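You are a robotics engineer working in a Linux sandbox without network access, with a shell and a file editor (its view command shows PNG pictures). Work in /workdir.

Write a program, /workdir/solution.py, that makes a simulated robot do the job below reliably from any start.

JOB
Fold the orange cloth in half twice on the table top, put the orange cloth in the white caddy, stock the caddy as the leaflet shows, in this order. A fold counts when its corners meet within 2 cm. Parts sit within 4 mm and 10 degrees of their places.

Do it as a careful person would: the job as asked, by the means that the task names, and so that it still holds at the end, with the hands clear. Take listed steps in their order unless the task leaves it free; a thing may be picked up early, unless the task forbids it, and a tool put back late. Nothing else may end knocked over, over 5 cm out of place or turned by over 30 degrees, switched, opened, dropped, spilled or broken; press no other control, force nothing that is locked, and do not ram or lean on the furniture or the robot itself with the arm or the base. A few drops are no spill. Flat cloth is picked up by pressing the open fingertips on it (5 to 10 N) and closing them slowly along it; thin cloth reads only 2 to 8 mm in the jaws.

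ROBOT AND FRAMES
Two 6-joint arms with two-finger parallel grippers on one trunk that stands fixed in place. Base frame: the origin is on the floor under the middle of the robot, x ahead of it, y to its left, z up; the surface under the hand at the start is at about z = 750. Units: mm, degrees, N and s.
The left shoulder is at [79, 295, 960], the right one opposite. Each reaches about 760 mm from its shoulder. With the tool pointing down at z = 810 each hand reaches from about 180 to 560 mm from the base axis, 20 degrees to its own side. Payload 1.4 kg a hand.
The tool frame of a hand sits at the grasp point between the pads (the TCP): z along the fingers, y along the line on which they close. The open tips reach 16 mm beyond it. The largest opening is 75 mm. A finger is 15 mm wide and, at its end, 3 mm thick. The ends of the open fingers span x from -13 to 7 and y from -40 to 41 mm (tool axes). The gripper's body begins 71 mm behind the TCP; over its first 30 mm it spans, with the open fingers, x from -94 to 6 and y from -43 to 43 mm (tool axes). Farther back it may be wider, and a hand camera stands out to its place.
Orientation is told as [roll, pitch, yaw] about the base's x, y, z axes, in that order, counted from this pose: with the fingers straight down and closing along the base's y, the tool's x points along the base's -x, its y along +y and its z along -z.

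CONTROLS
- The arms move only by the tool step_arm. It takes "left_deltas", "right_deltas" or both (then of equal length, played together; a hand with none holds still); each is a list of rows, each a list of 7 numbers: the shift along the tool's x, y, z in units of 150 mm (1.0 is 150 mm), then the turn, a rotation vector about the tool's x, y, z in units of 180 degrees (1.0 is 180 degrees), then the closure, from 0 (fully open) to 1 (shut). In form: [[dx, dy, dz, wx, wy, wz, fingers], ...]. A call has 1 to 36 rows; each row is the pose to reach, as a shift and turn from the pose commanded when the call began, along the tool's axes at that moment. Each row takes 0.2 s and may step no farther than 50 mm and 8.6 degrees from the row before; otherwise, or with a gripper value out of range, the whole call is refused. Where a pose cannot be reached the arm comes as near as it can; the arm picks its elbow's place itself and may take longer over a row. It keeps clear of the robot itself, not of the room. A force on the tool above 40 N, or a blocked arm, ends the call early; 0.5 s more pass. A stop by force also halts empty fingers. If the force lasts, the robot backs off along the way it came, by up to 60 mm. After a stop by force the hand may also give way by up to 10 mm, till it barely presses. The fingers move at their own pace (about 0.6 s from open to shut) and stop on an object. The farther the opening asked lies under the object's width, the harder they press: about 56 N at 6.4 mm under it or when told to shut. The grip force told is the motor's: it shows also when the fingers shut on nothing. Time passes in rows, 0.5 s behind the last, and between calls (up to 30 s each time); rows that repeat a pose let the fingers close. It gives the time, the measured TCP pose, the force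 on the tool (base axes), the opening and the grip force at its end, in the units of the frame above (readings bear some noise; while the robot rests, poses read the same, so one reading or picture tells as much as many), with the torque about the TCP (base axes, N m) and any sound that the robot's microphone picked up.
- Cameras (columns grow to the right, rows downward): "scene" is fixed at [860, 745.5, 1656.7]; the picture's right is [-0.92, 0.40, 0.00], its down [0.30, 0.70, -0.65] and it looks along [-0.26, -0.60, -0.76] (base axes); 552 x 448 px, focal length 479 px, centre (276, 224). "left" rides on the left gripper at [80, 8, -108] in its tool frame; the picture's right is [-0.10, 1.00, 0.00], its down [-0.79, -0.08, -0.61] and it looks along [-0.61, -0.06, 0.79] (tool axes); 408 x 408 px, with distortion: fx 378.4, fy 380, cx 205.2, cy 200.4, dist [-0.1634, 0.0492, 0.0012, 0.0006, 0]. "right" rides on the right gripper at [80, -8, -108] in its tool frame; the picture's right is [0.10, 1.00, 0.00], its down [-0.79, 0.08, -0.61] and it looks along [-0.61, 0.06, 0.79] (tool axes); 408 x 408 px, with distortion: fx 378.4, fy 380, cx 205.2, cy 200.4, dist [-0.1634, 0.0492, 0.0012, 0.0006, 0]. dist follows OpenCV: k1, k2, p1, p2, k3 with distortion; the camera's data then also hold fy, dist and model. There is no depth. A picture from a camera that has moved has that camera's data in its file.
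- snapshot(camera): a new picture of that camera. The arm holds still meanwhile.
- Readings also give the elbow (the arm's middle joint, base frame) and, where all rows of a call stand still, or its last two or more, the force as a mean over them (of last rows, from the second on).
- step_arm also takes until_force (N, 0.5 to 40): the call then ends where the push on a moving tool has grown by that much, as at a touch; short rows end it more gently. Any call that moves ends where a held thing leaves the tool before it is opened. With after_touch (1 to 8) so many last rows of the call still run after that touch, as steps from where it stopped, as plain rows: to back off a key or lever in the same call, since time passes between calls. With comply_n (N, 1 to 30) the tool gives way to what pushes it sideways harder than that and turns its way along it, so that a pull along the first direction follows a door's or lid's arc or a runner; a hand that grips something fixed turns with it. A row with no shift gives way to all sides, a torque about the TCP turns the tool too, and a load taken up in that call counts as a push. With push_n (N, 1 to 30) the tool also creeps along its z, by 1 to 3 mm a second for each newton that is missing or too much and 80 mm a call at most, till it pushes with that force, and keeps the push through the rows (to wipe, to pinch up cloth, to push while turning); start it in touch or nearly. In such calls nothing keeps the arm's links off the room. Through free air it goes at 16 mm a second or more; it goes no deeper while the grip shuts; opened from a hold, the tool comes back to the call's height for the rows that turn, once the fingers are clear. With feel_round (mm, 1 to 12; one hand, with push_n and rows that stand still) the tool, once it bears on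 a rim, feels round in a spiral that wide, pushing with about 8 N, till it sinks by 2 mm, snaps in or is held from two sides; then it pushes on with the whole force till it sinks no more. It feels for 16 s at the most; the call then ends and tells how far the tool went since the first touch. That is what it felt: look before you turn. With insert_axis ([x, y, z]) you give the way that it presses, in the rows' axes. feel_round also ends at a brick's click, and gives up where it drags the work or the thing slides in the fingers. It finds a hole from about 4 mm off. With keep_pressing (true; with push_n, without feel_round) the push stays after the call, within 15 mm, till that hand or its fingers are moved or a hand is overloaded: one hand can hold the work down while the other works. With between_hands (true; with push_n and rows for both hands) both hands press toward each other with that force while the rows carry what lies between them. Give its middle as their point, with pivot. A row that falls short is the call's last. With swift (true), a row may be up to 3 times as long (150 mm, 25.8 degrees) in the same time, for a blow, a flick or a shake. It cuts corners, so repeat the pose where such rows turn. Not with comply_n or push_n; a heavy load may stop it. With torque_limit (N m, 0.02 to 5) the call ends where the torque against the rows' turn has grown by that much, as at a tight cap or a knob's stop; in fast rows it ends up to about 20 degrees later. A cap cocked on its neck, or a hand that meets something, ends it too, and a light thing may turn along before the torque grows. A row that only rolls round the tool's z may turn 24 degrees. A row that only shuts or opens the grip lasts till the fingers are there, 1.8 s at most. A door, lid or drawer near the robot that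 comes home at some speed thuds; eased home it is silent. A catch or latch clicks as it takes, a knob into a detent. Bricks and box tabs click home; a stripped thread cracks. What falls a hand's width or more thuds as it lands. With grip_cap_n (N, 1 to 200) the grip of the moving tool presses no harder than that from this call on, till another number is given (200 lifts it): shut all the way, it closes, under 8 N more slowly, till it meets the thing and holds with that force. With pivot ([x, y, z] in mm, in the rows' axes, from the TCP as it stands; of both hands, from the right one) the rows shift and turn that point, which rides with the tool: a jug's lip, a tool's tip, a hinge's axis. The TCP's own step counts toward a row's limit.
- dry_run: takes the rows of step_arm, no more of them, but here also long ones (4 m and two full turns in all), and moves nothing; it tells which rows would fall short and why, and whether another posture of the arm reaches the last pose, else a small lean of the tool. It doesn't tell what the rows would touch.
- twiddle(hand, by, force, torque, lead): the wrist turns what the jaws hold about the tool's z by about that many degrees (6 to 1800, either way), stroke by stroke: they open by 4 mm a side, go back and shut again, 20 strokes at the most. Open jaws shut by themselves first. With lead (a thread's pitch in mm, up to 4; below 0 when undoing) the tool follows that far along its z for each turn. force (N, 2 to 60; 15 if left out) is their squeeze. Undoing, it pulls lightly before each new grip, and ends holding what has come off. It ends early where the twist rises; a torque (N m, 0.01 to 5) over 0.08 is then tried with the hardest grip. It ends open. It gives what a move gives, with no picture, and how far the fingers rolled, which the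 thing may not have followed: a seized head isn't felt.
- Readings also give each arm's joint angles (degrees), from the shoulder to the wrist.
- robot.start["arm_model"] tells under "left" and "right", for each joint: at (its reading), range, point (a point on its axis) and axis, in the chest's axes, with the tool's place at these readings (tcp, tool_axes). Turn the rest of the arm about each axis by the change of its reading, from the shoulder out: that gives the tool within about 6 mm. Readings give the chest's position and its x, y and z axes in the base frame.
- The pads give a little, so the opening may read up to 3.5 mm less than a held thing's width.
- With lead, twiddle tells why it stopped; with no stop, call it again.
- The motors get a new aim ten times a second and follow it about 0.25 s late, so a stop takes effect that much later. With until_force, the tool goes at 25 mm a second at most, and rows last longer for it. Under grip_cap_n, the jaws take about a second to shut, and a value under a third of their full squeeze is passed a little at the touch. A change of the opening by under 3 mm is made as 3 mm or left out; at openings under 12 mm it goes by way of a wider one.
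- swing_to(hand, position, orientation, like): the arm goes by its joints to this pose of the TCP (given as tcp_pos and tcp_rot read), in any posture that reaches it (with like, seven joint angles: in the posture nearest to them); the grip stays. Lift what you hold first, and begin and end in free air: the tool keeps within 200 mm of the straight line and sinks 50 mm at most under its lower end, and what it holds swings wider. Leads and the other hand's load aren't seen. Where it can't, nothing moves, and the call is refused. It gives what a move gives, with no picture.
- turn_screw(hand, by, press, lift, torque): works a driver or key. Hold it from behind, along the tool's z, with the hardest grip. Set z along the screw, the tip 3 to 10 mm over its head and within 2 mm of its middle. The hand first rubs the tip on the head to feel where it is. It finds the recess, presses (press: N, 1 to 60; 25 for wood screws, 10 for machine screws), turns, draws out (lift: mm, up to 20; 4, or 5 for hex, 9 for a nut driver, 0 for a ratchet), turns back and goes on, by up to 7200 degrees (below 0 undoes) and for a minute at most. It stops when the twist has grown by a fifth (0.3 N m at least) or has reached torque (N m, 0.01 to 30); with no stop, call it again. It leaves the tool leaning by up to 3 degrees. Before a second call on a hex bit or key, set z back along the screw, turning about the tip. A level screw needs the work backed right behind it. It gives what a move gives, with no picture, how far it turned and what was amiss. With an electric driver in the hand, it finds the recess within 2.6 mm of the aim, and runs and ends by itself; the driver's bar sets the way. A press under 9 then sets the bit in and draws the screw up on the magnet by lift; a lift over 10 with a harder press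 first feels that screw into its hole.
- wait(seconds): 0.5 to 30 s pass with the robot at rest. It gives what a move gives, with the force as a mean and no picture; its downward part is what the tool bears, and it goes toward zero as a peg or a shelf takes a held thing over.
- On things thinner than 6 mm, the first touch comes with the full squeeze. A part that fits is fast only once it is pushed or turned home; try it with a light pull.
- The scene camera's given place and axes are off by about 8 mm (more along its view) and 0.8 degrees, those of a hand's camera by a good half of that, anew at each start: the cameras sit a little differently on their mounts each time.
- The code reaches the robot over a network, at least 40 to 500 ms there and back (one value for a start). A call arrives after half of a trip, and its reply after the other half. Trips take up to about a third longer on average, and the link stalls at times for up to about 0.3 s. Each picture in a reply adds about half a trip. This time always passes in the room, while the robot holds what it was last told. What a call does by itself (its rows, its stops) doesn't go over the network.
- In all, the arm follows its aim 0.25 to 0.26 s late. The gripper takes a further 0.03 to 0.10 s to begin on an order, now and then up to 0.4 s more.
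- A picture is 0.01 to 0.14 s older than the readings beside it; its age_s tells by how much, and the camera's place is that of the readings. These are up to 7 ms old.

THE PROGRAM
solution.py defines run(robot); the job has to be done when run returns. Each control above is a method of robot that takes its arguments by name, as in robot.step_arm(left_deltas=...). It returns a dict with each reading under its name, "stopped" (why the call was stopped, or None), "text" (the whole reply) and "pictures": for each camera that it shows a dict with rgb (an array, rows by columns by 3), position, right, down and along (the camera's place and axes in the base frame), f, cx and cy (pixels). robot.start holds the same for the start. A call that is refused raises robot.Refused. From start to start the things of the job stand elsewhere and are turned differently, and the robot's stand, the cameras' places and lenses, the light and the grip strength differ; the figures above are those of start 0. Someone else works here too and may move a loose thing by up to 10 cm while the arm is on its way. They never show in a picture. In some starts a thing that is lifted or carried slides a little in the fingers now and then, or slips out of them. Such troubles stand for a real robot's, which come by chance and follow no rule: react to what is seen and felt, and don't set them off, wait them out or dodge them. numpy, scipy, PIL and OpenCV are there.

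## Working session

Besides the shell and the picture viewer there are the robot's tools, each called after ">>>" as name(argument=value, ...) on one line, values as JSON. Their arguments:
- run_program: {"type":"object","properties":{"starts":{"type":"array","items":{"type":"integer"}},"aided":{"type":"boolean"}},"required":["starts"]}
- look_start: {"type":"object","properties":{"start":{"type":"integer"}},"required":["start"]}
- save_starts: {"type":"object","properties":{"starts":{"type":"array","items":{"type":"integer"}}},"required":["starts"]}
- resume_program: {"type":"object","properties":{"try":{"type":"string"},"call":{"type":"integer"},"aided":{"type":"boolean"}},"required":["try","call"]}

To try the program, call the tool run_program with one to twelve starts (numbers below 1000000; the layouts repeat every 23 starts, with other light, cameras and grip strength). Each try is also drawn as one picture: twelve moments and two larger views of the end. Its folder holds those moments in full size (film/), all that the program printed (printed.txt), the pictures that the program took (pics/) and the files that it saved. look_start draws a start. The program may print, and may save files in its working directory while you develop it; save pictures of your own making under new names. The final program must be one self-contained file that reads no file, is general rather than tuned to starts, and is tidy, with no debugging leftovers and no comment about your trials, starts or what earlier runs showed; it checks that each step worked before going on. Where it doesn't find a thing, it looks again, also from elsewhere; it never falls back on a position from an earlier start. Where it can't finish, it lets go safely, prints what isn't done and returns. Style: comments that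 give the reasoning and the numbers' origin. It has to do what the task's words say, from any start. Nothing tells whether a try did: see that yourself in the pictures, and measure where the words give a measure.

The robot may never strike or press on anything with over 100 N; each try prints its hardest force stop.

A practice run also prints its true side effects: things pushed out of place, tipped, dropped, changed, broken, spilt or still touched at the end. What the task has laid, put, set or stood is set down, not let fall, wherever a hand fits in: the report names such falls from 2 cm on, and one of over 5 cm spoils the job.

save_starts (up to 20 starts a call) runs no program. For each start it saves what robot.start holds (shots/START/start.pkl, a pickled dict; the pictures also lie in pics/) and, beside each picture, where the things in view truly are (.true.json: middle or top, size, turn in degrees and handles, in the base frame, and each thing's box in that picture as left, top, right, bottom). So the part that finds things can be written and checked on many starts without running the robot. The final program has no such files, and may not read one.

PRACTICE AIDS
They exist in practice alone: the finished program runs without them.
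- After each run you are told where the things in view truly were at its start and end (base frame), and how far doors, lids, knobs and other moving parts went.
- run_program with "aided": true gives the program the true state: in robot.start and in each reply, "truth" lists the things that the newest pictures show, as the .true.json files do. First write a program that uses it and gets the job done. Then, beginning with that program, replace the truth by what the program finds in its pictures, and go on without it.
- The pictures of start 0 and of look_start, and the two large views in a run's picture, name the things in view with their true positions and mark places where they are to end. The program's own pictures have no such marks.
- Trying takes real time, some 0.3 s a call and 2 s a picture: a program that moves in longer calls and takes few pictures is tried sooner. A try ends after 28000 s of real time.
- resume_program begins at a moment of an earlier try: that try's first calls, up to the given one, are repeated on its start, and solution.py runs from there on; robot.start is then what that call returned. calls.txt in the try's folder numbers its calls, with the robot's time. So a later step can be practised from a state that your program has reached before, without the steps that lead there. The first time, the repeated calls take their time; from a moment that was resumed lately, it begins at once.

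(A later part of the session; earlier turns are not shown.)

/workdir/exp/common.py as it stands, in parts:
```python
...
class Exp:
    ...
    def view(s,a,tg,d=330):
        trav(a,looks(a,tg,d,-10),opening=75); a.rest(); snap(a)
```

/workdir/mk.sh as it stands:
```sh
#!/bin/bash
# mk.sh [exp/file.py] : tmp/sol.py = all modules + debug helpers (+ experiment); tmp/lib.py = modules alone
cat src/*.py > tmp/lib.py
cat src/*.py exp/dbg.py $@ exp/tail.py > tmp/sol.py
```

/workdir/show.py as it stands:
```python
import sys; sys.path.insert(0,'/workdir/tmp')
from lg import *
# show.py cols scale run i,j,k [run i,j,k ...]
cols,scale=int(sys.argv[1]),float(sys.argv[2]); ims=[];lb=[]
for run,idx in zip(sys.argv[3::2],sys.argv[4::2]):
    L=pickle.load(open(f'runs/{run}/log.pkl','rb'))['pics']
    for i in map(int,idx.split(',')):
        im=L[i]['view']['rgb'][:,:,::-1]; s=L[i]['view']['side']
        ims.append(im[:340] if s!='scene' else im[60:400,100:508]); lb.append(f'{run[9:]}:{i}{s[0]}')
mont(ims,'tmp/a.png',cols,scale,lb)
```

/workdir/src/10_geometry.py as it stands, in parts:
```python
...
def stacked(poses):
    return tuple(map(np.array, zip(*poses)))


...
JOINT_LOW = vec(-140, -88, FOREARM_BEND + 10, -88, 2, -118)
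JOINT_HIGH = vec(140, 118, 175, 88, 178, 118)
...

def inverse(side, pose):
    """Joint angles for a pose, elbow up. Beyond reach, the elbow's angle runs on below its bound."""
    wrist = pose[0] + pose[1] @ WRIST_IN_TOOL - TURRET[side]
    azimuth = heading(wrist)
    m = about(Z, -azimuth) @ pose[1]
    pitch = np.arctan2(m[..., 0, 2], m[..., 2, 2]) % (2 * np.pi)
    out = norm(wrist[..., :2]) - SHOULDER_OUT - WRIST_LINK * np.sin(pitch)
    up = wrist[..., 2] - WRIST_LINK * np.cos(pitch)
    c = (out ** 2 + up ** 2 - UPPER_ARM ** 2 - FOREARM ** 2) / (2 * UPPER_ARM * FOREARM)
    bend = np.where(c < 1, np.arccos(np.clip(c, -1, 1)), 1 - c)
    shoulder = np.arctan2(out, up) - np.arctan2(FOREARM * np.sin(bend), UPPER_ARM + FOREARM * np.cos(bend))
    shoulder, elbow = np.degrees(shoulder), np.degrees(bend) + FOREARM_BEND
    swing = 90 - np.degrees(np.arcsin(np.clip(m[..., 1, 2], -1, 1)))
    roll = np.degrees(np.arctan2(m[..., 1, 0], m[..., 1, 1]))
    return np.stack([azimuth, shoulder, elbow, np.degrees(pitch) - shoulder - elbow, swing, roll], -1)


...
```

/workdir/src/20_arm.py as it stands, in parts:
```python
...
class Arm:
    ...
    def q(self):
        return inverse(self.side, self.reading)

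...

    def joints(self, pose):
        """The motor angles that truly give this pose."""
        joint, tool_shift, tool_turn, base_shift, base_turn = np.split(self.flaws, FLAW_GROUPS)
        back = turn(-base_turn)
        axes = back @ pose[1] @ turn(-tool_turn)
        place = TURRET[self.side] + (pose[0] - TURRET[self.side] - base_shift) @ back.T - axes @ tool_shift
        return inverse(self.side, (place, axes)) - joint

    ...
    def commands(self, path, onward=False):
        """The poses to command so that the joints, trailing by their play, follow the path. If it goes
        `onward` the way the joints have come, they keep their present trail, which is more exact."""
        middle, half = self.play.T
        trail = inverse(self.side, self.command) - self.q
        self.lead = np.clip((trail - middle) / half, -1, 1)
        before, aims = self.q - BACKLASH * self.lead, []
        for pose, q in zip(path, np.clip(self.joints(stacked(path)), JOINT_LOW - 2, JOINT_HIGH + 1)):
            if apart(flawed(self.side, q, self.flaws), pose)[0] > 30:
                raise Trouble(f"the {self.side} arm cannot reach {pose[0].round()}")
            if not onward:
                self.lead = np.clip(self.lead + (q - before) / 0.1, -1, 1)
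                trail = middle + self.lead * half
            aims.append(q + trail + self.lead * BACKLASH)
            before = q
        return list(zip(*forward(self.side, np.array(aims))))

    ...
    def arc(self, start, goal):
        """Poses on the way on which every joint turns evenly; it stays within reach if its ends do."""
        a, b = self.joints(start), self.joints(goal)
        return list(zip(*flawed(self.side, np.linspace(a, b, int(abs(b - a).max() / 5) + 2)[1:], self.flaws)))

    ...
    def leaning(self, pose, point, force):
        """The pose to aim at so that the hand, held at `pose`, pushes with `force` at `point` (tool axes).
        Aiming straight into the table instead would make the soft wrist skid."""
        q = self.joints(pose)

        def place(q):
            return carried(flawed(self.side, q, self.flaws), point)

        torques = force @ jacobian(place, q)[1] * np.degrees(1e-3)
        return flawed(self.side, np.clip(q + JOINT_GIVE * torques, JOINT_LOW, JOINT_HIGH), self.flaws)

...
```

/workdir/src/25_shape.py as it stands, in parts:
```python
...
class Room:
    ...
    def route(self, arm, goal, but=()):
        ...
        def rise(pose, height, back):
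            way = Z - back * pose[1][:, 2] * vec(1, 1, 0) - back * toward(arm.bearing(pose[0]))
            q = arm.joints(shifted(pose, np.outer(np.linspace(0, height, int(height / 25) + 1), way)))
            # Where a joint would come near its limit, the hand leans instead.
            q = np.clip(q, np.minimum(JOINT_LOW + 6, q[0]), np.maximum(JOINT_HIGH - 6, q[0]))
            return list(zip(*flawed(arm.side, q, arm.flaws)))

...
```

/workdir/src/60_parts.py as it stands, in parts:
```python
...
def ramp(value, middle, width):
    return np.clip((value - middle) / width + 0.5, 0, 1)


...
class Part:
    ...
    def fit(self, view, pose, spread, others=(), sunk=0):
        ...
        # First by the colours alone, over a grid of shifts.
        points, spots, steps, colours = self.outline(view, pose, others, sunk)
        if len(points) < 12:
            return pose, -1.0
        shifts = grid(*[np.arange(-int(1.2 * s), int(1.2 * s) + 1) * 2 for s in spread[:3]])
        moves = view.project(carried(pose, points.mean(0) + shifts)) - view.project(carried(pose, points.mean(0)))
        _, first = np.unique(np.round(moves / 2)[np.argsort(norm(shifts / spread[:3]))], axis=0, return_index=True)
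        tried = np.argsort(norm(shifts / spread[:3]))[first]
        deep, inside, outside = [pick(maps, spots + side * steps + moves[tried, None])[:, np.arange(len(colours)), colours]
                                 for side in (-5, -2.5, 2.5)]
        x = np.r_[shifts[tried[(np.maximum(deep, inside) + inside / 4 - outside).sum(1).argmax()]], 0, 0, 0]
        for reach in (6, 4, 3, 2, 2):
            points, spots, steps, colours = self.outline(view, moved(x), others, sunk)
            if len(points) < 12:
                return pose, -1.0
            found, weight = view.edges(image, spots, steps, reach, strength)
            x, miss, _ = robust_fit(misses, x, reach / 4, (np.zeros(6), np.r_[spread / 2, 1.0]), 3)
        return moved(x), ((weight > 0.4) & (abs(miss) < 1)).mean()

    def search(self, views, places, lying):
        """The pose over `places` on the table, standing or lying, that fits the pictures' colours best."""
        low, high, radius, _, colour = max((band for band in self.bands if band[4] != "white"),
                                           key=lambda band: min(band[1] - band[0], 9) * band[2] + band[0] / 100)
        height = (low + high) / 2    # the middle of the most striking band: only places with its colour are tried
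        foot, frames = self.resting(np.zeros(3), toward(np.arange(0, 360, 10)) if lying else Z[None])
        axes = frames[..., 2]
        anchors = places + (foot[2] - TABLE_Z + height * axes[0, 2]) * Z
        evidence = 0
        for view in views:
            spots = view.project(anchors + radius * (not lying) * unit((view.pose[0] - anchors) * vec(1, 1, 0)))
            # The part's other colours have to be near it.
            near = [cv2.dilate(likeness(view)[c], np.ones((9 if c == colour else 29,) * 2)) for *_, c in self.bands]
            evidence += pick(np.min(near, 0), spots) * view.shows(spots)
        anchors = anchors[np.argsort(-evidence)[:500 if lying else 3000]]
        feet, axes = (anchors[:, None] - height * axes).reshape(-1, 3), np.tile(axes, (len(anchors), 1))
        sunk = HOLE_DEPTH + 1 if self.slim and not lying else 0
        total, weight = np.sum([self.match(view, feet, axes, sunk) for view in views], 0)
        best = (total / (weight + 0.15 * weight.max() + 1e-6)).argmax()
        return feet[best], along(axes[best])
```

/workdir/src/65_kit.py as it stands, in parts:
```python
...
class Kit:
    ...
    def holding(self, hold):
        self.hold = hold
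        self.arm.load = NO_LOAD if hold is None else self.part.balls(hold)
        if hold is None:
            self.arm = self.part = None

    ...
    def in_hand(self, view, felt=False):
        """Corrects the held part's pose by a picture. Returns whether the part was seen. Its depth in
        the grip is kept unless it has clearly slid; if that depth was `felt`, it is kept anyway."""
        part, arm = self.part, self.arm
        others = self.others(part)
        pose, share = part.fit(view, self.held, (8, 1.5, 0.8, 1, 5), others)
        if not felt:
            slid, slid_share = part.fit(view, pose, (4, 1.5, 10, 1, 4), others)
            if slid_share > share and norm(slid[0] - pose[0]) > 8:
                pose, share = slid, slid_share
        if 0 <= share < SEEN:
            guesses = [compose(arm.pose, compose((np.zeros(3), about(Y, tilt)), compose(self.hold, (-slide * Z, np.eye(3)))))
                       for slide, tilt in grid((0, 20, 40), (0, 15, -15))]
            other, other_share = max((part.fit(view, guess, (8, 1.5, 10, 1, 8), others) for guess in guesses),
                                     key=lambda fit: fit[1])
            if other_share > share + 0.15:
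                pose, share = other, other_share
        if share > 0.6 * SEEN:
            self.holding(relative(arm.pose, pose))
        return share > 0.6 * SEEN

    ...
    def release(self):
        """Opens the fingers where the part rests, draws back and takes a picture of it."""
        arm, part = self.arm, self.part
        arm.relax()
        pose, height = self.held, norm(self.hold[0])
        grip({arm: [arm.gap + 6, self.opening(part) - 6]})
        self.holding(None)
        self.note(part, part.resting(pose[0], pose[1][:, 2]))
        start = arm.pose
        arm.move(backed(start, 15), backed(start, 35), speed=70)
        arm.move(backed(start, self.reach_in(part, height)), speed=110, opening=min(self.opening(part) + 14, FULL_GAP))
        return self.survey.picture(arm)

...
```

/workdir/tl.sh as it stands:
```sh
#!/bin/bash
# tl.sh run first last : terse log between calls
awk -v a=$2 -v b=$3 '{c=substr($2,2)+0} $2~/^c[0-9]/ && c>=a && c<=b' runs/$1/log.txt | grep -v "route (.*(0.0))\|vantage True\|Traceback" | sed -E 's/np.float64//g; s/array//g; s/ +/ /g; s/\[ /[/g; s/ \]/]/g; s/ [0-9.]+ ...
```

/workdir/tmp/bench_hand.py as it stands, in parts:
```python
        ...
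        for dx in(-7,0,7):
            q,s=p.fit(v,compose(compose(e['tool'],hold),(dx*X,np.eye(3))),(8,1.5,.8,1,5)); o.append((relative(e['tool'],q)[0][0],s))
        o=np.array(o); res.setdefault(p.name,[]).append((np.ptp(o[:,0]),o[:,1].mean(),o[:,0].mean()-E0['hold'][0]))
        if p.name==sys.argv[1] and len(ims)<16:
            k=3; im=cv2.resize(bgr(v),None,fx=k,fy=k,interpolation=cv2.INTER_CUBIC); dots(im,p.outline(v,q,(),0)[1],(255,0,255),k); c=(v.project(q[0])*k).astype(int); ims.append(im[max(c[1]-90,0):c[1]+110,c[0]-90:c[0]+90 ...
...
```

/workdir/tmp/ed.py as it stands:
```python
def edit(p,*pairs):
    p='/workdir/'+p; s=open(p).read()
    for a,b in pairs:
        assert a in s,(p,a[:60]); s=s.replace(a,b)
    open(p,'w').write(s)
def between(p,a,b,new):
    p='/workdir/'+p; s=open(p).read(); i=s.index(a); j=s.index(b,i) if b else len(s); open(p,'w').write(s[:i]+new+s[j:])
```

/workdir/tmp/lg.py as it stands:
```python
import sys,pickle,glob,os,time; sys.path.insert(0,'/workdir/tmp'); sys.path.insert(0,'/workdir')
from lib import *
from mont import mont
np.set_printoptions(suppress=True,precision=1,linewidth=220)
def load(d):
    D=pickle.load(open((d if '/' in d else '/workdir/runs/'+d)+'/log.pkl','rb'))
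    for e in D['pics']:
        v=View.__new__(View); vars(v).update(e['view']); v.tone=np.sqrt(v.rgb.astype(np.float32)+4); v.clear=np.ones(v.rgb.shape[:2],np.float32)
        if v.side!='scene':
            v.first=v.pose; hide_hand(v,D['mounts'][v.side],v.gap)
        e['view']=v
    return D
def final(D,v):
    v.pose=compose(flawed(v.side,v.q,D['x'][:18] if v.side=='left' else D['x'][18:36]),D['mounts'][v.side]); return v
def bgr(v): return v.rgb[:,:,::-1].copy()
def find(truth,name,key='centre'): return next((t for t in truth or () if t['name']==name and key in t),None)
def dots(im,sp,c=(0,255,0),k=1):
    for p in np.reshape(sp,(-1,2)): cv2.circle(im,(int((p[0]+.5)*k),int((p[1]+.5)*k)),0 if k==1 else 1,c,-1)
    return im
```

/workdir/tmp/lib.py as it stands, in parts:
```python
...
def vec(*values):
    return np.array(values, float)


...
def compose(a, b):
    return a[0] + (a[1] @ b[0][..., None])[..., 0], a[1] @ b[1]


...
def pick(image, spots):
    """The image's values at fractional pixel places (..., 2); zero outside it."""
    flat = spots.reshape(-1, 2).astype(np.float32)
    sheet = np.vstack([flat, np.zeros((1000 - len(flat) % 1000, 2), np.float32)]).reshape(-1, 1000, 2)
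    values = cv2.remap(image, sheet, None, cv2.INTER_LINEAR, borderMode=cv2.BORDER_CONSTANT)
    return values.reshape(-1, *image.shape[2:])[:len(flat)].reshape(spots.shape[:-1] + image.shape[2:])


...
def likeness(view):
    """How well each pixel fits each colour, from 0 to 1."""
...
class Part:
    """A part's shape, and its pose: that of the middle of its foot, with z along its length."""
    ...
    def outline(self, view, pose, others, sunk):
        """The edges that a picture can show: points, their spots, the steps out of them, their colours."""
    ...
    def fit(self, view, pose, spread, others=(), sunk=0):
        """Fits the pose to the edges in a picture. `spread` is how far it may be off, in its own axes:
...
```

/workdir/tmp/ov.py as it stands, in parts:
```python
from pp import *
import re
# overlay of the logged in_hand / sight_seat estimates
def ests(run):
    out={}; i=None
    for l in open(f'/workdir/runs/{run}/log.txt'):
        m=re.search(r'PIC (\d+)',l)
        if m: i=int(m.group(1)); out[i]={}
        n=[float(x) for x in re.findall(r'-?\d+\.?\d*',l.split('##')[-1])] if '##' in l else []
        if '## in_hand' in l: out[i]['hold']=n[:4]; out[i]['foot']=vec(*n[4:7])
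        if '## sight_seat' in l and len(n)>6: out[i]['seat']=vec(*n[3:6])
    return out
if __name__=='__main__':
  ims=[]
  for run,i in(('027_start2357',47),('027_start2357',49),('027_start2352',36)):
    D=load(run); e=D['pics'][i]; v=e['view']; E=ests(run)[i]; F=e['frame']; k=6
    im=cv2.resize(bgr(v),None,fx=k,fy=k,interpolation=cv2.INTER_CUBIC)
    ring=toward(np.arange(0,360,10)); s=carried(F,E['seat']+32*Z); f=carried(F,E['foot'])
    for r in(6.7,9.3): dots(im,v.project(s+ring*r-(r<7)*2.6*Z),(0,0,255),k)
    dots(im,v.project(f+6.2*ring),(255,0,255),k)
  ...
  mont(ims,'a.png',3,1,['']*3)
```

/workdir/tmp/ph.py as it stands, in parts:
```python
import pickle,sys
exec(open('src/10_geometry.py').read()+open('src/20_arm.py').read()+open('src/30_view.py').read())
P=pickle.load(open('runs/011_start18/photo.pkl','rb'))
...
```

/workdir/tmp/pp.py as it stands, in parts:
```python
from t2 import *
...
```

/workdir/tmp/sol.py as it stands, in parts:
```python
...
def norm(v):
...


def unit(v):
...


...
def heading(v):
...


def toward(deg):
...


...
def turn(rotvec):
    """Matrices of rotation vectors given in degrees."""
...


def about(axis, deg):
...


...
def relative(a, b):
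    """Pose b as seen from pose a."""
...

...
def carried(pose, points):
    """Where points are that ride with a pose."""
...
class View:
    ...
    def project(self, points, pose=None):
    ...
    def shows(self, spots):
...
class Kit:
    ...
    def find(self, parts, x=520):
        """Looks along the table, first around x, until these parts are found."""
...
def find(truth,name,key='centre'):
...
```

View /workdir/tmp/a.png

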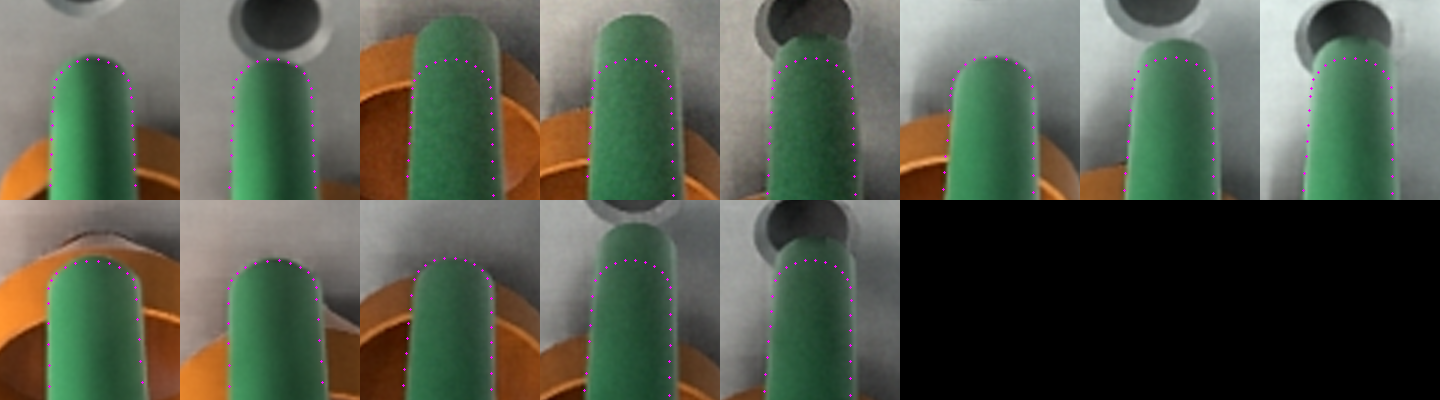

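```bash
cd /workdir/tmp; python - <<'E'
from ov import *
import lib
run='027_start2352'
D=load(run); EE=ests(run); p=Part('brush')
rf=lib.robust_fit
def r2(m,x,*a):
    o=rf(m,x,*a); print(x,'->',o[0]); return o
lib.robust_fit=r2
for i in(32,33):
    e=D['pics'][i]; v=e['view']; E=EE[32]
    a=np.radians(E['hold'][3]); ax=vec(np.sin(a),0,np.cos(a)); hold=(vec(*E['hold'][:3]),np.c_[np.cross(Y,ax),Y,ax])
    pose=compose(e['tool'],hold); p.fit(v,pose,(8,1.5,.8,1,5))
    G=cv2.GaussianBlur(likeness(v)['green'],(0,0),1.3)
    for dx in(0,-4,-6,-8,-10):
        points,spots,steps,col=p.outline(v,compose(pose,(dx*X,np.eye(3))),(),0); end=points[:,2]==0
        d=np.maximum(pick(G,spots-2.5*steps),pick(G,spots-5*steps))-pick(G,spots+2.5*steps); print(dx,(d[end]*10).round().astype(int),(d[~end]*10).round().astype(int))
E
```

```text
[4. 0. 0. 0. 0. 0.] -> [ 2.6  0.2  0.  -0.5 -1.7 -0.3]
[ 2.6  0.2  0.  -0.5 -1.7 -0.3] -> [ 1.6  0.   0.  -0.4 -1.3 -0.1]
[ 1.6  0.   0.  -0.4 -1.3 -0.1] -> [ 0.5 -0.   0.  -0.3 -1.  -0. ]
[ 0.5 -0.   0.  -0.3 -1.  -0. ] -> [ 0.4 -0.   0.  -0.2 -0.5 -0.2]
[ 0.4 -0.   0.  -0.2 -0.5 -0.2] -> [ 0.4 -0.   0.  -0.2 -0.5 -0.2]
0 [ 3  3  4  6  5  1  0  1  4  9 10 10] [10 10 10 10 10 10 10  5  7  9  9  9 10 10 10  0  0  0]
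-4 [ 0  1  1  3  6  9 10 10 10 10 10 10] [10 10 10 10 10 10 10 10 10  0  2  4  6  6  7  9 10 10  6  7  1]
-6 [0 0 0 1 3 6 7 7 8 8 9 9] [10 10 10 10 10 10 10 10 10  0  0  1  4  5  5  6  9  9  9 10  6]
-8 [0 0 0 0 0 0 0 0 1 2 3 5] [ 9 10 10 10 10 10 10 10 10  0  0  0  1  3  4  4  5  7 10  9  4  6]
-10 [0 0 0 0 0 0 0 0 0 0 0 0] [ 4 10 10 10 10 10 10 10 10  0  0  0  0  1  2  2  3  5 10  6  7  0  1]
[4. 0. 0. 0. 0. 0.] -> [ 3.5  0.2  0.  -0.5 -1.6 -0.3]
[ 3.5  0.2  0.  -0.5 -1.6 -0.3] -> [ 3.6  0.3  0.  -0.3 -1.2 -0.4]
[ 3.6  0.3  0.  -0.3 -1.2 -0.4] -> [ 3.7  0.4  0.  -0.2 -0.8 -0.4]
[ 3.7  0.4  0.  -0.2 -0.8 -0.4] -> [ 3.4  0.3  0.  -0.2 -0.4 -0.3]
[ 3.4  0.3  0.  -0.2 -0.4 -0.3] -> [ 3.2  0.2  0.  -0.1 -0.4 -0.2]
0 [3 3 4 6 6 2 2 4 8 9 9 9] [10 10 10 10 10 10 10  4  8  7  9 10 10 10 10  0  0  0]
-4 [0 0 1 2 5 8 9 8 7 7 7 8] [ 8  9 10 10 10 10 10 10 10  0  2  4  4  7  9  9 10 10  7  7  4]
-6 [0 0 0 1 3 4 4 5 5 5 5 6] [ 7  9 10 10 10 10 10 10 10  0  0  1  3  3  6  9  8  9  9 10  6]
-8 [0 0 0 0 0 0 0 0 0 1 2 3] [ 5  8  9 10 10 10 10 10 10  0  0  0  1  2  3  6  7  7 10  8  4  4]
-10 [0 0 0 0 0 0 0 0 0 0 0 0] [ 2  6  9  9 10 10 10 10 10  0  0  0  0  1  1  2  6  5 10  6  7  0  0]
```

```bash
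cd /workdir/tmp; cat > e.py <<'E'
from ed import *
edit('src/60_parts.py',
("""        deep, inside, outside = [pick(maps, spots + side * steps + moves[tried, None])[:, np.arange(len(colours)), colours]
                                 for side in (-5, -2.5, 2.5)]
        x = np.r_[shifts[tried[(np.maximum(deep, inside) + inside / 4 - outside).sum(1).argmax()]], 0, 0, 0]""",
"""        inside, outside = [pick(maps, spots + side * steps + moves[tried, None])[:, np.arange(len(colours)), colours]
                           for side in (-2.5, 2.5)]
        x = np.r_[shifts[tried[(inside - outside).sum(1).argmax()]], 0, 0, 0]"""),
("    def search(self, views, places, lying):",
'''    def swung(self, view, pose, height):
        """A slim part's pose, turned about its point at `height` until its foot ends where a picture shows
        it. Its long sides, which rule the fit, say little about that."""
        eye = (view.pose[0] - pose[0]) @ pose[1]
        fronts = self.radii[0] * toward(heading(eye) + vec(0, -20, 20))
        heights = np.arange(-30, 30, 0.25)
        line = fronts[:, None] + np.outer(heights, Z)
        spots = view.project(carried(pose, line))
        colour = pick(likeness(view)[self.colours[0]], spots).mean(0)
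        rise = np.convolve(colour, np.r_[[1] * 12, [-1] * 12] / 12, "same")[12:-12]
        rise *= view.shows(spots[0, 12:-12]) * (1 - abs(heights[12:-12]) / 100)
        if rise.max() < 0.35:
            return pose
        # The colour pales a little before the end, where the picture changes most.
        near = np.clip(12 + rise.argmax() + np.arange(-16, 5), 2, len(heights) - 3)
        tone = pick(cv2.GaussianBlur(view.tone, (0, 0), 0.8), spots).mean(0)
        end = line[0, near[(norm(tone[near + 2] - tone[near - 2]) * (1 + colour[near + 2])).argmax()]]
        shift = eye + (end - eye) * eye[2] / (eye[2] - end[2]) - fronts[0]
        lean = turn(np.degrees(np.cross(shift, Z)) / height)
        return compose(pose, (height * (Z - lean[:, 2]), lean))

    def search(self, views, places, lying):'''))
edit('src/65_kit.py',
("""        pose, share = part.fit(view, self.held, (8, 1.5, 0.8, 1, 5), others)
        if not felt:
""","""        pose, height = self.held, norm(self.hold[0])
        if part.slim:
            pose, share = part.fit(view, part.swung(view, pose, height), (1, 1.5, 0.8, 1, 1), others)
        else:
            pose, share = part.fit(view, pose, (8, 1.5, 0.8, 1, 5), others)
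        if not felt and part.radius > 10:
"""),
("""            self.holding(relative(arm.pose, pose))
        return share""","""            self.holding(relative(arm.pose, part.swung(view, pose, height) if part.slim else pose))
        return share"""))
edit('tmp/bench_hand.py',("q,s=p.fit(v,compose(compose(e['tool'],hold),(dx*X,np.eye(3))),(8,1.5,.8,1,5));",
"g=compose(compose(e['tool'],hold),(dx*X,about(Y,-dx*.93))); q,s=p.fit(v,p.swung(v,g,61),(1,1.5,.8,1,1)) if p.slim else p.fit(v,g,(8,1.5,.8,1,5)); q=p.swung(v,q,61) if p.slim else q;"),
("p.name==sys.argv[1] and len(ims)<16","p.slim and len(ims)<24"),("['']*16","['']*24"))
E
python e.py; cd ..; ./mk.sh; cd tmp; python bench_hand.py brush | tail -4
```

```text
funnel spread [ 0.2 13.5 13.5  0.3  0.1 12.2 26.7  0.8  0.6  0.2  0.2] share 0.63 0.31 
   move [-0.1  0.1  0.2 -0.1  0.2 -0.4 -5.2  0.1  0.2 -0.5 -0. ]
brush spread [0.4 0.3 0.7 0.3 0.3 0.3 0.4 0.3 0.2 0.3 0.2 0.3 0.3] share 0.58 0.42 
   move [-0.3 -0.3  4.3  4.5  3.8  1.7  1.9  1.7 -0.2 -0.   2.9  3.3  2.9]
```

View /workdir/tmp/a.png

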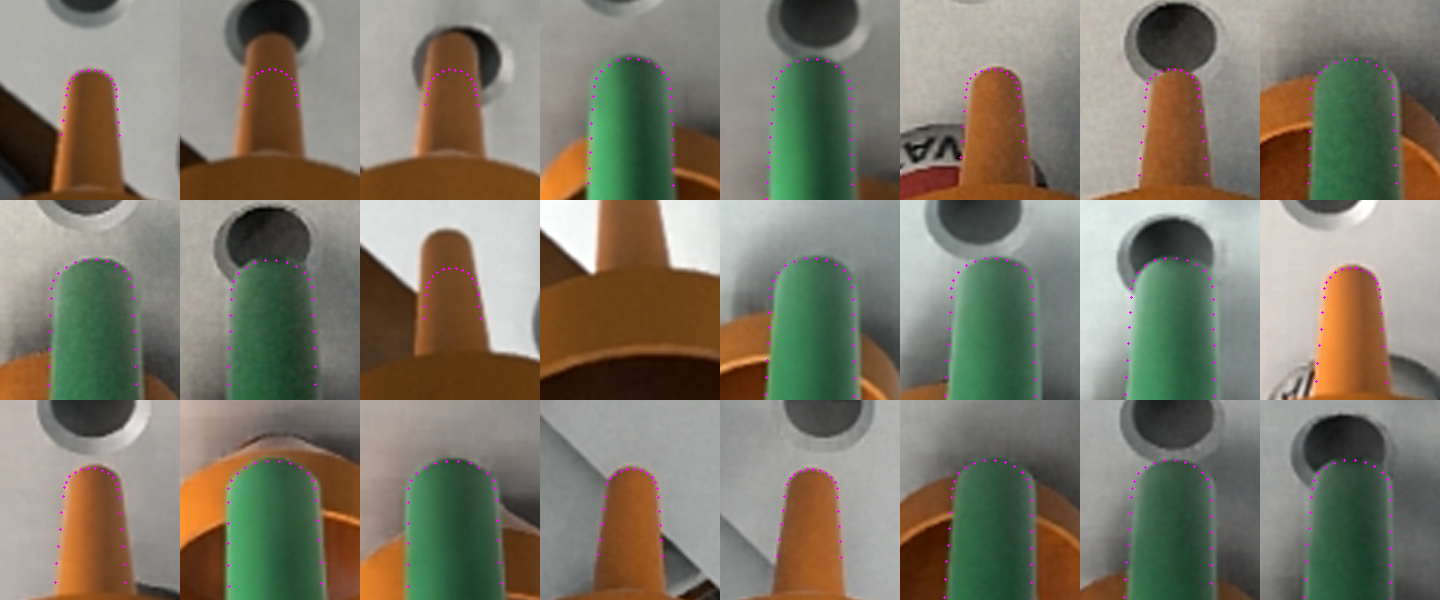

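```bash
cd /workdir/tmp; cat > e.py <<'E'
from ed import *
edit('src/60_parts.py',
("""        colour = pick(likeness(view)[self.colours[0]], spots).mean(0)
""","""        tone = pick(cv2.GaussianBlur(view.tone, (0, 0), 0.8), spots).mean(0)
        tint = unit(tone) - unit(tone).mean(1, keepdims=True)
        own = np.median(tint[abs(heights - 17) < 5], 0)
        colour = np.clip(1.3 - norm(tint - own) / (norm(own) + 0.01), 0, 1)
"""),
("""        tone = pick(cv2.GaussianBlur(view.tone, (0, 0), 0.8), spots).mean(0)
        end =""","        end ="))
E
python e.py; cd ..; ./mk.sh; cd tmp; python bench_hand.py brush | tail -4; cd ..; ./tl.sh 027_start2353 128 160 150 | grep -v PIC | tail -32
```

```text
funnel spread [1.  7.3 8.1 0.3 6.7 0.2 2.  0.2 0.1 0.1 0.3] share 0.67 0.34 
   move [-0.5 -1.8 -1.2 -0.1 -2.1  0.2  1.1  0.3  0.2 -0.3 -0.1]
brush spread [ 7.1  7.  11.3 11.4 10.9  8.8  8.8  9.   0.2  0.3 10.2 10.1  9.8] share 0.59 0.5 
   move [-2.2 -2.1  0.9  0.8  0.5 -0.9 -1.6 -1.5  0.1  0.3  0.   0.  -1.2]
c138 l 6 [396.8 140.2 64.1] e [1.2 -0.9 -0.9] F [0. -0.7 0.] gap 34.4 
c139 l 6 [396.7 140.6 43.6] e [0.5 -0.2 5.7] F [0.1 -0.7 6.5] gap 34.4 
c140 l 2 [396.8 140.7 43.8] e [0. -0.1 0.2] F [-0.5 -0.8 4.9] gap 34.4 
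c141 grip [('l', (48.0), 48.4)] 
c142 l 5 [396.5 132.8 78.1] e [-2.2 0.6 -0.7] F [-0.4 -0.9 -1.1] gap 48.4 
c143 l 4 [394.2 129.5 108.6] e [-0.6 -0.9 0.5] F [-0.7 -1. -0.9] gap 68.5 
c144 ## sight_seat (([0.5, -0.1, -0.]), ([395.3, 139.7, 4.]))
c144 ## sits water bottle True
c144 ## plan funnel ('left', 13, ([-2., 2., 61.]), ([396.3, 83.4, 4.]))
c145 l 6 [469. 189.6 81.7] e [-5.7 1.6 -1.4] F [2.7 -2.4 -0.2] gap 75.0 
c146 ## check funnel 0.53 [459.3 211.3 0.] [10.1 -0.7 -6.] 0.0
c147 l 2 [457.7 204.9 61.1] e [0.4 1.9 -1.7] F [-2.6 3. -1.] gap 63.5 
c148 l 4 [459.2 213.8 48.1] e [2.6 -2.4 2.8] F [-3.5 2.5 -0.1] gap 63.5 
c149 l 2 [459. 214.6 48.2] e [3.2 -2.8 2.9] F [2. -0.8 0.5] gap 63.5 
c150 grip [('l', 0, 45.0)] {'grip_cap_n': 45} 
c150 ## plan funnel ('left', 26, ([-3., -1., 61.]), ([396.3, 83.4, 4.]))
c151 l 14 [471.4 200.5 71.7] e [-4.5 2.9 -3.7] F [-2.8 3.6 -0.1] gap 75.0 
c152 ## check funnel 0.17 [460. 210.5 0.] [-1.1 0.1 0.] 0.0
c153 l 7 [496.9 53.6 259.8] e [-0.3 2.6 -0.9] F [1.5 -1.2 2.] gap 75.0 
c155 l 9 [688.7 14.1 224.1] e [-1.1 -3. 4.1] F [1.5 -0.4 0.4] gap 75.0 
c156 ## check funnel 0.11 [459.9 232. 0.] [-1.4 -1.3 0.] 0.0
c156 ## check funnel 0.11 [457.2 230.5 0.] [-0.5 1.6 0.] 0.0
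c156 ## check funnel 0.03 [606.9 232.2 4.] [0.3 1.7 0.] 0.0
c156 ## check funnel -1.0 [608.3 233.2 4.] [0. 0. 0.] 0.0
c157 l 16 [438.4 -83.3 141.5] e [-0.4 0.4 1.2] F [1.3 -0.7 0.9] gap 75.0 
c158 ## check funnel 0.0 [445.6 239.9 0.] [0.2 0.3 0.] 0.0
c158 ## check funnel 0.11 [447.3 239.1 0.] [-1.6 -0.3 0.] 0.0
c158 ## check funnel 0.04 [444.5 239.7 0.] [0.8 1.3 0.] 0.0
c158 ## check funnel 0.61 [456.5 195.6 10.] [-6.5 4.4 6.] 6.0
c158 ## check funnel 0.45 [458.8 196.8 10.] [-7.3 1.9 6.] 6.0
c158 ## check funnel 0.28 [450. 205.5 10.] [5.1 1.9 6.] 6.0
c158 CRAMPED no hand can take the funnel and set it down
```

```bash
cd /workdir/tmp; cat > e.py <<'E'
from ed import *
edit('src/60_parts.py',
("""        colour = np.clip(1.3 - norm(tint - own) / (norm(own) + 0.01), 0, 1)
""","""        colour = ramp(unit(tint) @ unit(own), 0.85, 0.15) * ramp(norm(tint) / (norm(own) + 1e-3), 0.42, 0.25)
"""))
edit('src/10_geometry.py',
('''def inverse(side, pose):
    """Joint angles for a pose, elbow up. Beyond reach, the elbow's angle runs on below its bound."""''',
'''def inverse(side, pose, least_bend=-np.inf):
    """Joint angles for a pose, elbow up. Beyond reach, the elbow's angle runs on below its bound, unless
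    it is to keep a least bend: then the arm points at the pose."""'''),
("    bend = np.where(c < 1, np.arccos(np.clip(c, -1, 1)), 1 - c)\n","    bend = np.maximum(np.where(c < 1, np.arccos(np.clip(c, -1, 1)), 1 - c), np.radians(least_bend))\n"))
edit('src/20_arm.py',
("    def joints(self, pose):","    def joints(self, pose, least_bend=-np.inf):"),
("        return inverse(self.side, (place, axes)) - joint","        return inverse(self.side, (place, axes), least_bend) - joint"),
("np.clip(self.joints(stacked(path)), JOINT_LOW - 2, JOINT_HIGH + 1)","np.clip(self.joints(stacked(path), 10), JOINT_LOW - 3, JOINT_HIGH + 1)"),
("        a, b = self.joints(start), self.joints(goal)","        a, b = self.joints(start, 10), self.joints(goal, 10)"),
("        q = self.joints(pose)\n\n        def place","        q = self.joints(pose, 10)\n\n        def place"))
edit('src/25_shape.py',("int(height / 25) + 1), way)))","int(height / 25) + 1), way)), 10)"),
("q = np.clip(q, np.minimum(JOINT_LOW + 6, q[0]), np.maximum(JOINT_HIGH - 6, q[0]))","q[:, 3:] = np.clip(q, np.minimum(JOINT_LOW + 6, q[0]), np.maximum(JOINT_HIGH - 6, q[0]))[:, 3:]"),
("# Where a joint would come near its limit, the hand leans instead.","# Where the wrist would come near a limit, the hand leans instead."),
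("int(height / 25) + 1), way)), 10)","int(height / 25) + 1), way)), 16)"))
E
python e.py; cd ..; ./mk.sh; cd tmp; python bench_hand.py brush | tail -4; cd ..; grep -n "## parts" runs/027_start2350/log.txt | cut -c1-400; ./tl.sh 027_start2350 29 62 120 | grep -v "PIC\|see_"; cd tmp; python - <<'E'
from pp import *
D=load('027_start2350')
for i,e in enumerate(D['pics']):
    t=find(e['truth'],'sealed blue spray')
    if t: print(i,e['t'],t['centre'],end=' | ')
E
```

```text
funnel spread [0.1 0.1 0.3 0.3 0.2 0.3 0.4 0.2 0.3 0.2 0.3] share 0.7 0.3 
   move [-0.3  0.4  1.3 -0.   0.1  0.   0.1  0.3  0.2 -0.2 -0.2]
brush spread [0.3 0.3 0.4 0.5 0.4 0.4 0.2 0.3 0.2 0.3 0.4 0.2 0.3] share 0.58 0.42 
   move [-0.3 -0.3  4.4  4.4  4.   1.8  1.8  1.8 -0.1  0.2  3.   3.2  2.9]
117:  63.0 c30 ## parts (array([576.9, 163.1,   0. ]), array([0., 0., 1.])) (array([434.5, 125.3,  18. ]), array([0.7, 0.7, 0. ])) (array([514.7, 127.7,   6. ]), array([0., 0., 1.])) (array([492.4, 217.6,   6. ]), array([0., 0., 1.])) (array([327.1, 333. ,   6.2]), array([-0.9, -0.5,  0. ]))
c29 l 17 [383.9 -20.4 188.8] e [0.2 0.3 -1.] F [-2.6 0.9 -1.2] gap 74.9 
c30 ## check brush 0.0 [370. 308. 0.] [-0. -0. 0.] 0.0
c30 ## check brush -1.0 [370. 308. 0.] [0. 0. 0.] 0.0
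c30 ## check brush 0.24 [368.8 305.5 0.] [-0.9 2.6 0.] 0.0
c30 ## check brush -1.0 [370. 308. 0.] [0. 0. 0.] 0.0
c30 ## check brush 0.37 [326.9 335.7 6.2] [1.4 -0.4 0.] 0.0
c30 ## check brush 0.26 [327.2 330.4 6.2] [-2.6 3.1 0.] 0.0
c30 ## check brush 0.16 [327.6 334.4 6.2] [0. 0.1 0.] 0.0
c30 ## check brush -1.0 [327.6 334.4 6.2] [0. 0. 0.] 0.0
c30 ## parts (([576.9, 163.1, 0.]), ([0., 0., 1.])) (([434.5, 125.3, 18.]), ([0.7, 0.7, 0.])) (([514.7, 127.7, 6.]), ([0
c30 ## plan refill bottle ('left', 55, ([-0., -7., 57.]), ([670.1, 190.2, 6.]))
c30 ## plan refill bottle ('left', 55, ([-0., -7., 57.]), ([670.1, 190.2, 6.]))
c31 l 20 [351.6 125.3 68.6] e [-0.7 0.4 2.8] F [-3.9 1.4 -0.9] gap 74.9 
c32 ## check refill bottle 0.76 [432.8 127. 21.5] [2.4 0. 3.5] 3.5
c33 l 4 [377.1 124. 26.4] e [-1.9 1.4 -4.5] F [0.8 -0.3 0.4] gap 54.0 
c34 l 4 [388.4 124.7 14.2] e [-2.3 0.3 -1.9] F [0.2 0.6 0.] gap 54.0 
c35 l 2 [388.5 124.1 15.2] e [-2.8 0.7 -0.9] F [-3.8 1.4 0.7] gap 54.0 
c36 grip [('l', 0, 34.6)] {'grip_cap_n': 45} 
c37 l 6 [388. 126.4 60.] e [0.2 -0.2 -3.1] F [-0.9 0.3 -2.1] gap 34.6 
c38 r 15 [781.9 305. 236.1] e [0.1 0.1 1.8] F [0.5 -0.1 0.7] gap 74.9 
c39 l 31 [668.4 189.4 85.8] e [0.1 4.8 -4.7] F [-0.2 2.9 0.1] gap 34.6 
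c40 l 2 [668.4 189.2 71.7] e [-0. 5. -3.9] F [0. 0.5 0.1] gap 34.6 
c41 ## in_hand True [38.2 -0. 42.3] -125.9 [669.5 190.5 27.9]
c42 l 8 [669.6 190.4 71.1] e [0.3 -0. 27.4] F [-0.2 1.2 -0.3] gap 34.6 out of reach left hand out of reach, approached a
c43 l 2 [669.7 190.1 70.8] e [-0.2 0.1 -0.3] F [0. -0.1 -0.1] gap 34.6 
c44 grip [('l', (48.0), 47.5)] 
c45 l 5 [655.7 170.9 91.4] e [0.4 -3.4 -1.1] F [0.2 -3.3 -0.5] gap 47.5 
c46 l 4 [640.2 151.7 112.1] e [0.9 -2.1 2.7] F [0.7 -2.5 -0.9] gap 67.7 
c47 ## check refill bottle 0.68 [666.5 193. 6.] [4.2 0.1 0.] 6.0
c48 l 14 [262.8 60.9 33.9] e [-8.2 4.1 -6.1] F [0.4 -0.4 0.5] gap 0.0 
c49 l 7 [260.5 68. 3.] e [4.9 -3.2 10.3] F [-0.9 -1.1 7.7] gap 0.0 
c50 l 6 [261.1 19.2 4.3] e [13. -11.8 9.2] F [2.9 -1.7 1.8] gap 0.0 
c51 l 4 [260.7 19.3 65.1] e [0.4 0.2 0.8] F [0. 0.6 -1.5] gap 0.0 
c52 l 4 [262. 76.5 37.] e [-3.8 0.9 -3.] F [-2.2 1. 0.] gap 0.0 
c53 l 7 [260.7 78.8 2.9] e [5.3 -4. 10.7] F [-0.7 0.2 6.] gap 0.0 
c54 l 7 [260.9 17.8 4.] e [12.1 -10.6 8.9] F [2.6 -1.5 1.2] gap 0.0 
c55 l 4 [261.1 16.2 63.] e [-1.3 0.9 -1.] F [-0.7 0.4 -1.1] gap 0.0 
c56 l 4 [259.9 89. 37.8] e [-0.7 0.8 -2.2] F [-2.4 2.4 0.4] gap 0.0 
c57 l 7 [260.1 89.3 3.1] e [6. -4. 11.3] F [-0.1 0.8 6.4] gap 0.0 
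c58 l 8 [260.5 20.4 4.2] e [14.1 -12.1 9.] F [1.8 -2.1 2.6] gap 0.0 
c59 l 4 [259.7 20.1 63.8] e [0.5 0.8 -0.4] F [-1.1 -1.1 -1.] gap 0.0 
c59 ## wall_grip left [9.9 -94.8 23.7] 45
c60 l 14 [-1.1 69.4 62.5] e [-6.6 2.1 -3.3] F [-3.5 1.3 0.4] gap 74.9 
c62 l 7 [174.6 146.2 162.8] e [-1.6 1.9 -1.1] F [0.5 0.5 -1.] gap 74.9 
0 7.3 [271.0, -231.0, 814.0] | 1 10.2 [271.0, -231.0, 814.0] | 2 14.1 [271.0, -231.0, 814.0] | 3 17.7 [271.0, -231.0, 814.0] | 4 26.5 [271.0, -231.0, 814.0] | 5 30.1 [271.0, -231.0, 814.0] | 6 33.4 [271.0, -231.0, 814.0] | 7 37.7 [271.0, -231.0, 814.0] | 8 42.8 [271.0, -231.0, 814.0] | 9 49.2 [271.0, -231.0, 814.0] | 10 53.0 [271.0, -231.0, 814.0] | 11 57.7 [271.0, -231.0, 814.0] | 12 63.0 [271.0, -231.0, 814.0] | 13 69.3 [271.0, -231.0, 814.0] | 14 90.3 [271.0, -231.0, 814.0] | 15 97.9 [268.0, -234.0, 814.0] | 16 126.4 [203.0, -257.0, 766.0] | 17 128.9 [203.0, -257.0, 766.0] | 18 152.6 [203.0, -257.0, 766.0] | 19 155.6 [203.0, -257.0, 766.0] | 20 159.2 [203.0, -257.0, 766.0] | 21 160.8 [203.0, -257.0, 766.0] | 22 163.0 [203.0, -257.0, 766.0] | 23 169.5 [203.0, -257.0, 766.0] | 24 172.9 [203.0, -257.0, 766.0] | 25 177.3 [203.0, -257.0, 766.0] | 26 186.0 [203.0, -257.0, 766.0] | 27 192.1 [203.0, -257.0, 766.0] | 28 196.8 [203.0, -257.0, 766.0] | 29 201.9 [203.0, -257.0, 766.0] | 30 205.2 [203.0, -257.0, 766.0] | 31 209.4 [203.0, -257.0, 766.0] | 32 214.5 [203.0, -257.0, 766.0] | 33 217.9 [203.0, -257.0, 766.0] | 34 222.7 [203.0, -257.0, 766.0] | 
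```

```bash
cd /workdir; grep -h "out of reach" runs/02[67]_*/log.txt | grep -v Trace | sed 's/.*gap//' | cut -c1-230 | head -8; grep "check brush" runs/027_start2350/log.txt | head -24 | cut -c8-70 | tr -s ' ' | paste - - -; python show.py 4 0.9 027_start2350 7,8,9,10,11,12,14,15; sed -n '/def match/,/def edges/p;/def search/,$p' src/60_parts.py
```

```text
 43.7 out of reach right hand out of reach, approached as far as the arm can: row 8 (row 8: joint 6 at its end (1 is at the shoulder); short by 4.0 mm and 2.0 degrees)
 43.7 out of reach right hand out of reach, approached as far as the arm can: row 1 (row 1: joint 6 at its end (1 is at the shoulder); short by 6.0 mm and 2.0 degrees)
 48.8 out of reach right hand out of reach, approached as far as the arm can: row 2 (row 2: the arm would meet the robot's body; short by 13.0 mm and 0.0 degrees)
 48.8 out of reach right hand out of reach, approached as far as the arm can: row 2 (row 2: the arm would meet the robot's body; short by 17.0 mm and 0.0 degrees)
 34.6 out of reach left hand out of reach, approached as far as the arm can: row 2 (row 2: the arm would meet the robot's body; short by 5.0 mm and 1.0 degrees)
c22 ## check brush 0.59 [556. 219.6 3. ] [1.2 1.7 0. ] 3.0 0	c22 ## check brush -1.0 [558. 220. 3.] [0. 0. 0.] 3.0 0.0s	c22 ## check brush 0.06 [339.3 333. 9.2] [-0.8 1.3 0. ] 3.
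c22 ## check brush 0.11 [339.3 333.6 9.2] [-0.3 0.8 0. ] 3.	c24 ## check brush 0.59 [556. 219.6 3. ] [1.2 1.7 0. ] 3.0 0	c24 ## check brush -1.0 [558. 220. 3.] [0. 0. 0.] 3.0 0.0s
c24 ## check brush -1.0 [558. 220. 3.] [0. 0. 0.] 3.0 0.0s	c24 ## check brush 0.06 [339.3 333. 9.2] [-0.8 1.3 0. ] 3.	c24 ## check brush 0.11 [339.3 333.6 9.2] [-0.3 0.8 0. ] 3.
c24 ## check brush 0.33 [335.3 345.4 6.2] [10.9 -4.5 -3. ] 0.	c26 ## check brush 0.56 [555.7 219.7 0. ] [1.4 1.8 0. ] 0.0 0	c26 ## check brush -1.0 [558. 220. 0.] [0. 0. 0.] 0.0 0.0s
c26 ## check brush -1.0 [558. 220. 0.] [0. 0. 0.] 0.0 0.0s	c26 ## check brush -1.0 [558. 220. 0.] [0. 0. 0.] 0.0 0.0s	c26 ## check brush 0.07 [340.4 342.1 6.2] [-0.1 -0.1 0. ] 0.
c26 ## check brush 0.12 [340. 341.9 6.2] [-0.1 0.3 0. ] 0.	c26 ## check brush 0.21 [339.7 345.9 6.2] [ 3.1 -2.2 0. ] 0.	c26 ## check brush 0.03 [339.1 340.6 6.2] [-0.3 1.8 0. ] 0.
c28 ## check brush -1.0 [374. 308. 0.] [0. 0. 0.] 0.0 0.0s	c28 ## check brush 0.0 [374. 308. 0.] [-0. -0. 0.] 0.0 0.0s	c28 ## check brush -1.0 [374. 308. 0.] [0. 0. 0.] 0.0 0.0s
c28 ## check brush 0.22 [372.7 305.1 0. ] [-1.2 2.9 0. ] 0.	c28 ## check brush 0.05 [335.5 334. 6.2] [-0.2 0.4 0. ] 0.	c28 ## check brush 0.33 [334.8 344.7 6.2] [ 8. -6.6 0. ] 0.
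    def match(self, view, feet, axes, sunk):
        """For many feet and directions of the length: the summed evidence of the colours, and its weight."""
        sight = unit(view.pose[0] - feet - axes * self.length / 2)
        side = np.cross(axes, sight)
        sideways, endways = norm(side), np.maximum((axes * sight).sum(1), 0)
        side = unit(side)
        frames = np.stack([np.cross(side, axes), side, axes], 1)    # x faces the camera
        # Probes on each colour, and beside it where that colour is not to be.
        probes = []
        for low, high, r_low, r_high, colour in (band for band in self.bands if band[1] > sunk):
            n = int((high - low) / 12) + 1
            for share in (np.arange(n) + 0.5) / n:
                height, radius = low + share * (high - low), r_low + share * (r_high - r_low)
                size = sideways * min(high - low, 10) * (0.3 if colour == "white" else 1)
                probes.append((radius * toward(vec(-45, 0, 45)) + height * Z, colour, size, 1))
                if colour != "white" and radius > self.radii[-1] - 3:
                    probes.append(((radius + 4) * toward(vec(-90, 90)) + height * Z, colour, size, -0.7))
        if self.colours[-1]:
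            radius, top = self.radii[-1], self.length * Z
            probes.append((0.7 * radius * toward(np.arange(0, 360, 60)) + top, self.colours[-1], endways * radius, 1))
            probes.append(((radius + 4) * toward(np.arange(80, 281, 40)) + top, self.colours[-1], endways * radius, -0.7))
        total, weight = 0, 0
        for points, colour, size, sign in probes:
            spots = view.project(feet[:, None] + points @ frames)
            counts = view.shows(spots) * size[:, None]
            total += sign * (counts * pick(likeness(view)[colour], spots)).sum(1)
            weight += max(sign, 0) * counts.sum(1)
        return total, weight

    def edges(self, eye):
    def search(self, views, places, lying):
        """The pose over `places` on the table, standing or lying, that fits the pictures' colours best."""
        low, high, radius, _, colour = max((band for band in self.bands if band[4] != "white"),
                                           key=lambda band: min(band[1] - band[0], 9) * band[2] + band[0] / 100)
        height = (low + high) / 2    # the middle of the most striking band: only places with its colour are tried
        foot, frames = self.resting(np.zeros(3), toward(np.arange(0, 360, 10)) if lying else Z[None])
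        axes = frames[..., 2]
        anchors = places + (foot[2] - TABLE_Z + height * axes[0, 2]) * Z
        evidence = 0
        for view in views:
            spots = view.project(anchors + radius * (not lying) * unit((view.pose[0] - anchors) * vec(1, 1, 0)))
            # The part's other colours have to be near it.
            near = [cv2.dilate(likeness(view)[c], np.ones((9 if c == colour else 29,) * 2)) for *_, c in self.bands]
            evidence += pick(np.min(near, 0), spots) * view.shows(spots)
        anchors = anchors[np.argsort(-evidence)[:500 if lying else 3000]]
        feet, axes = (anchors[:, None] - height * axes).reshape(-1, 3), np.tile(axes, (len(anchors), 1))
        sunk = HOLE_DEPTH + 1 if self.slim and not lying else 0
        total, weight = np.sum([self.match(view, feet, axes, sunk) for view in views], 0)
        best = (total / (weight + 0.15 * weight.max() + 1e-6)).argmax()
        return feet[best], along(axes[best])
```

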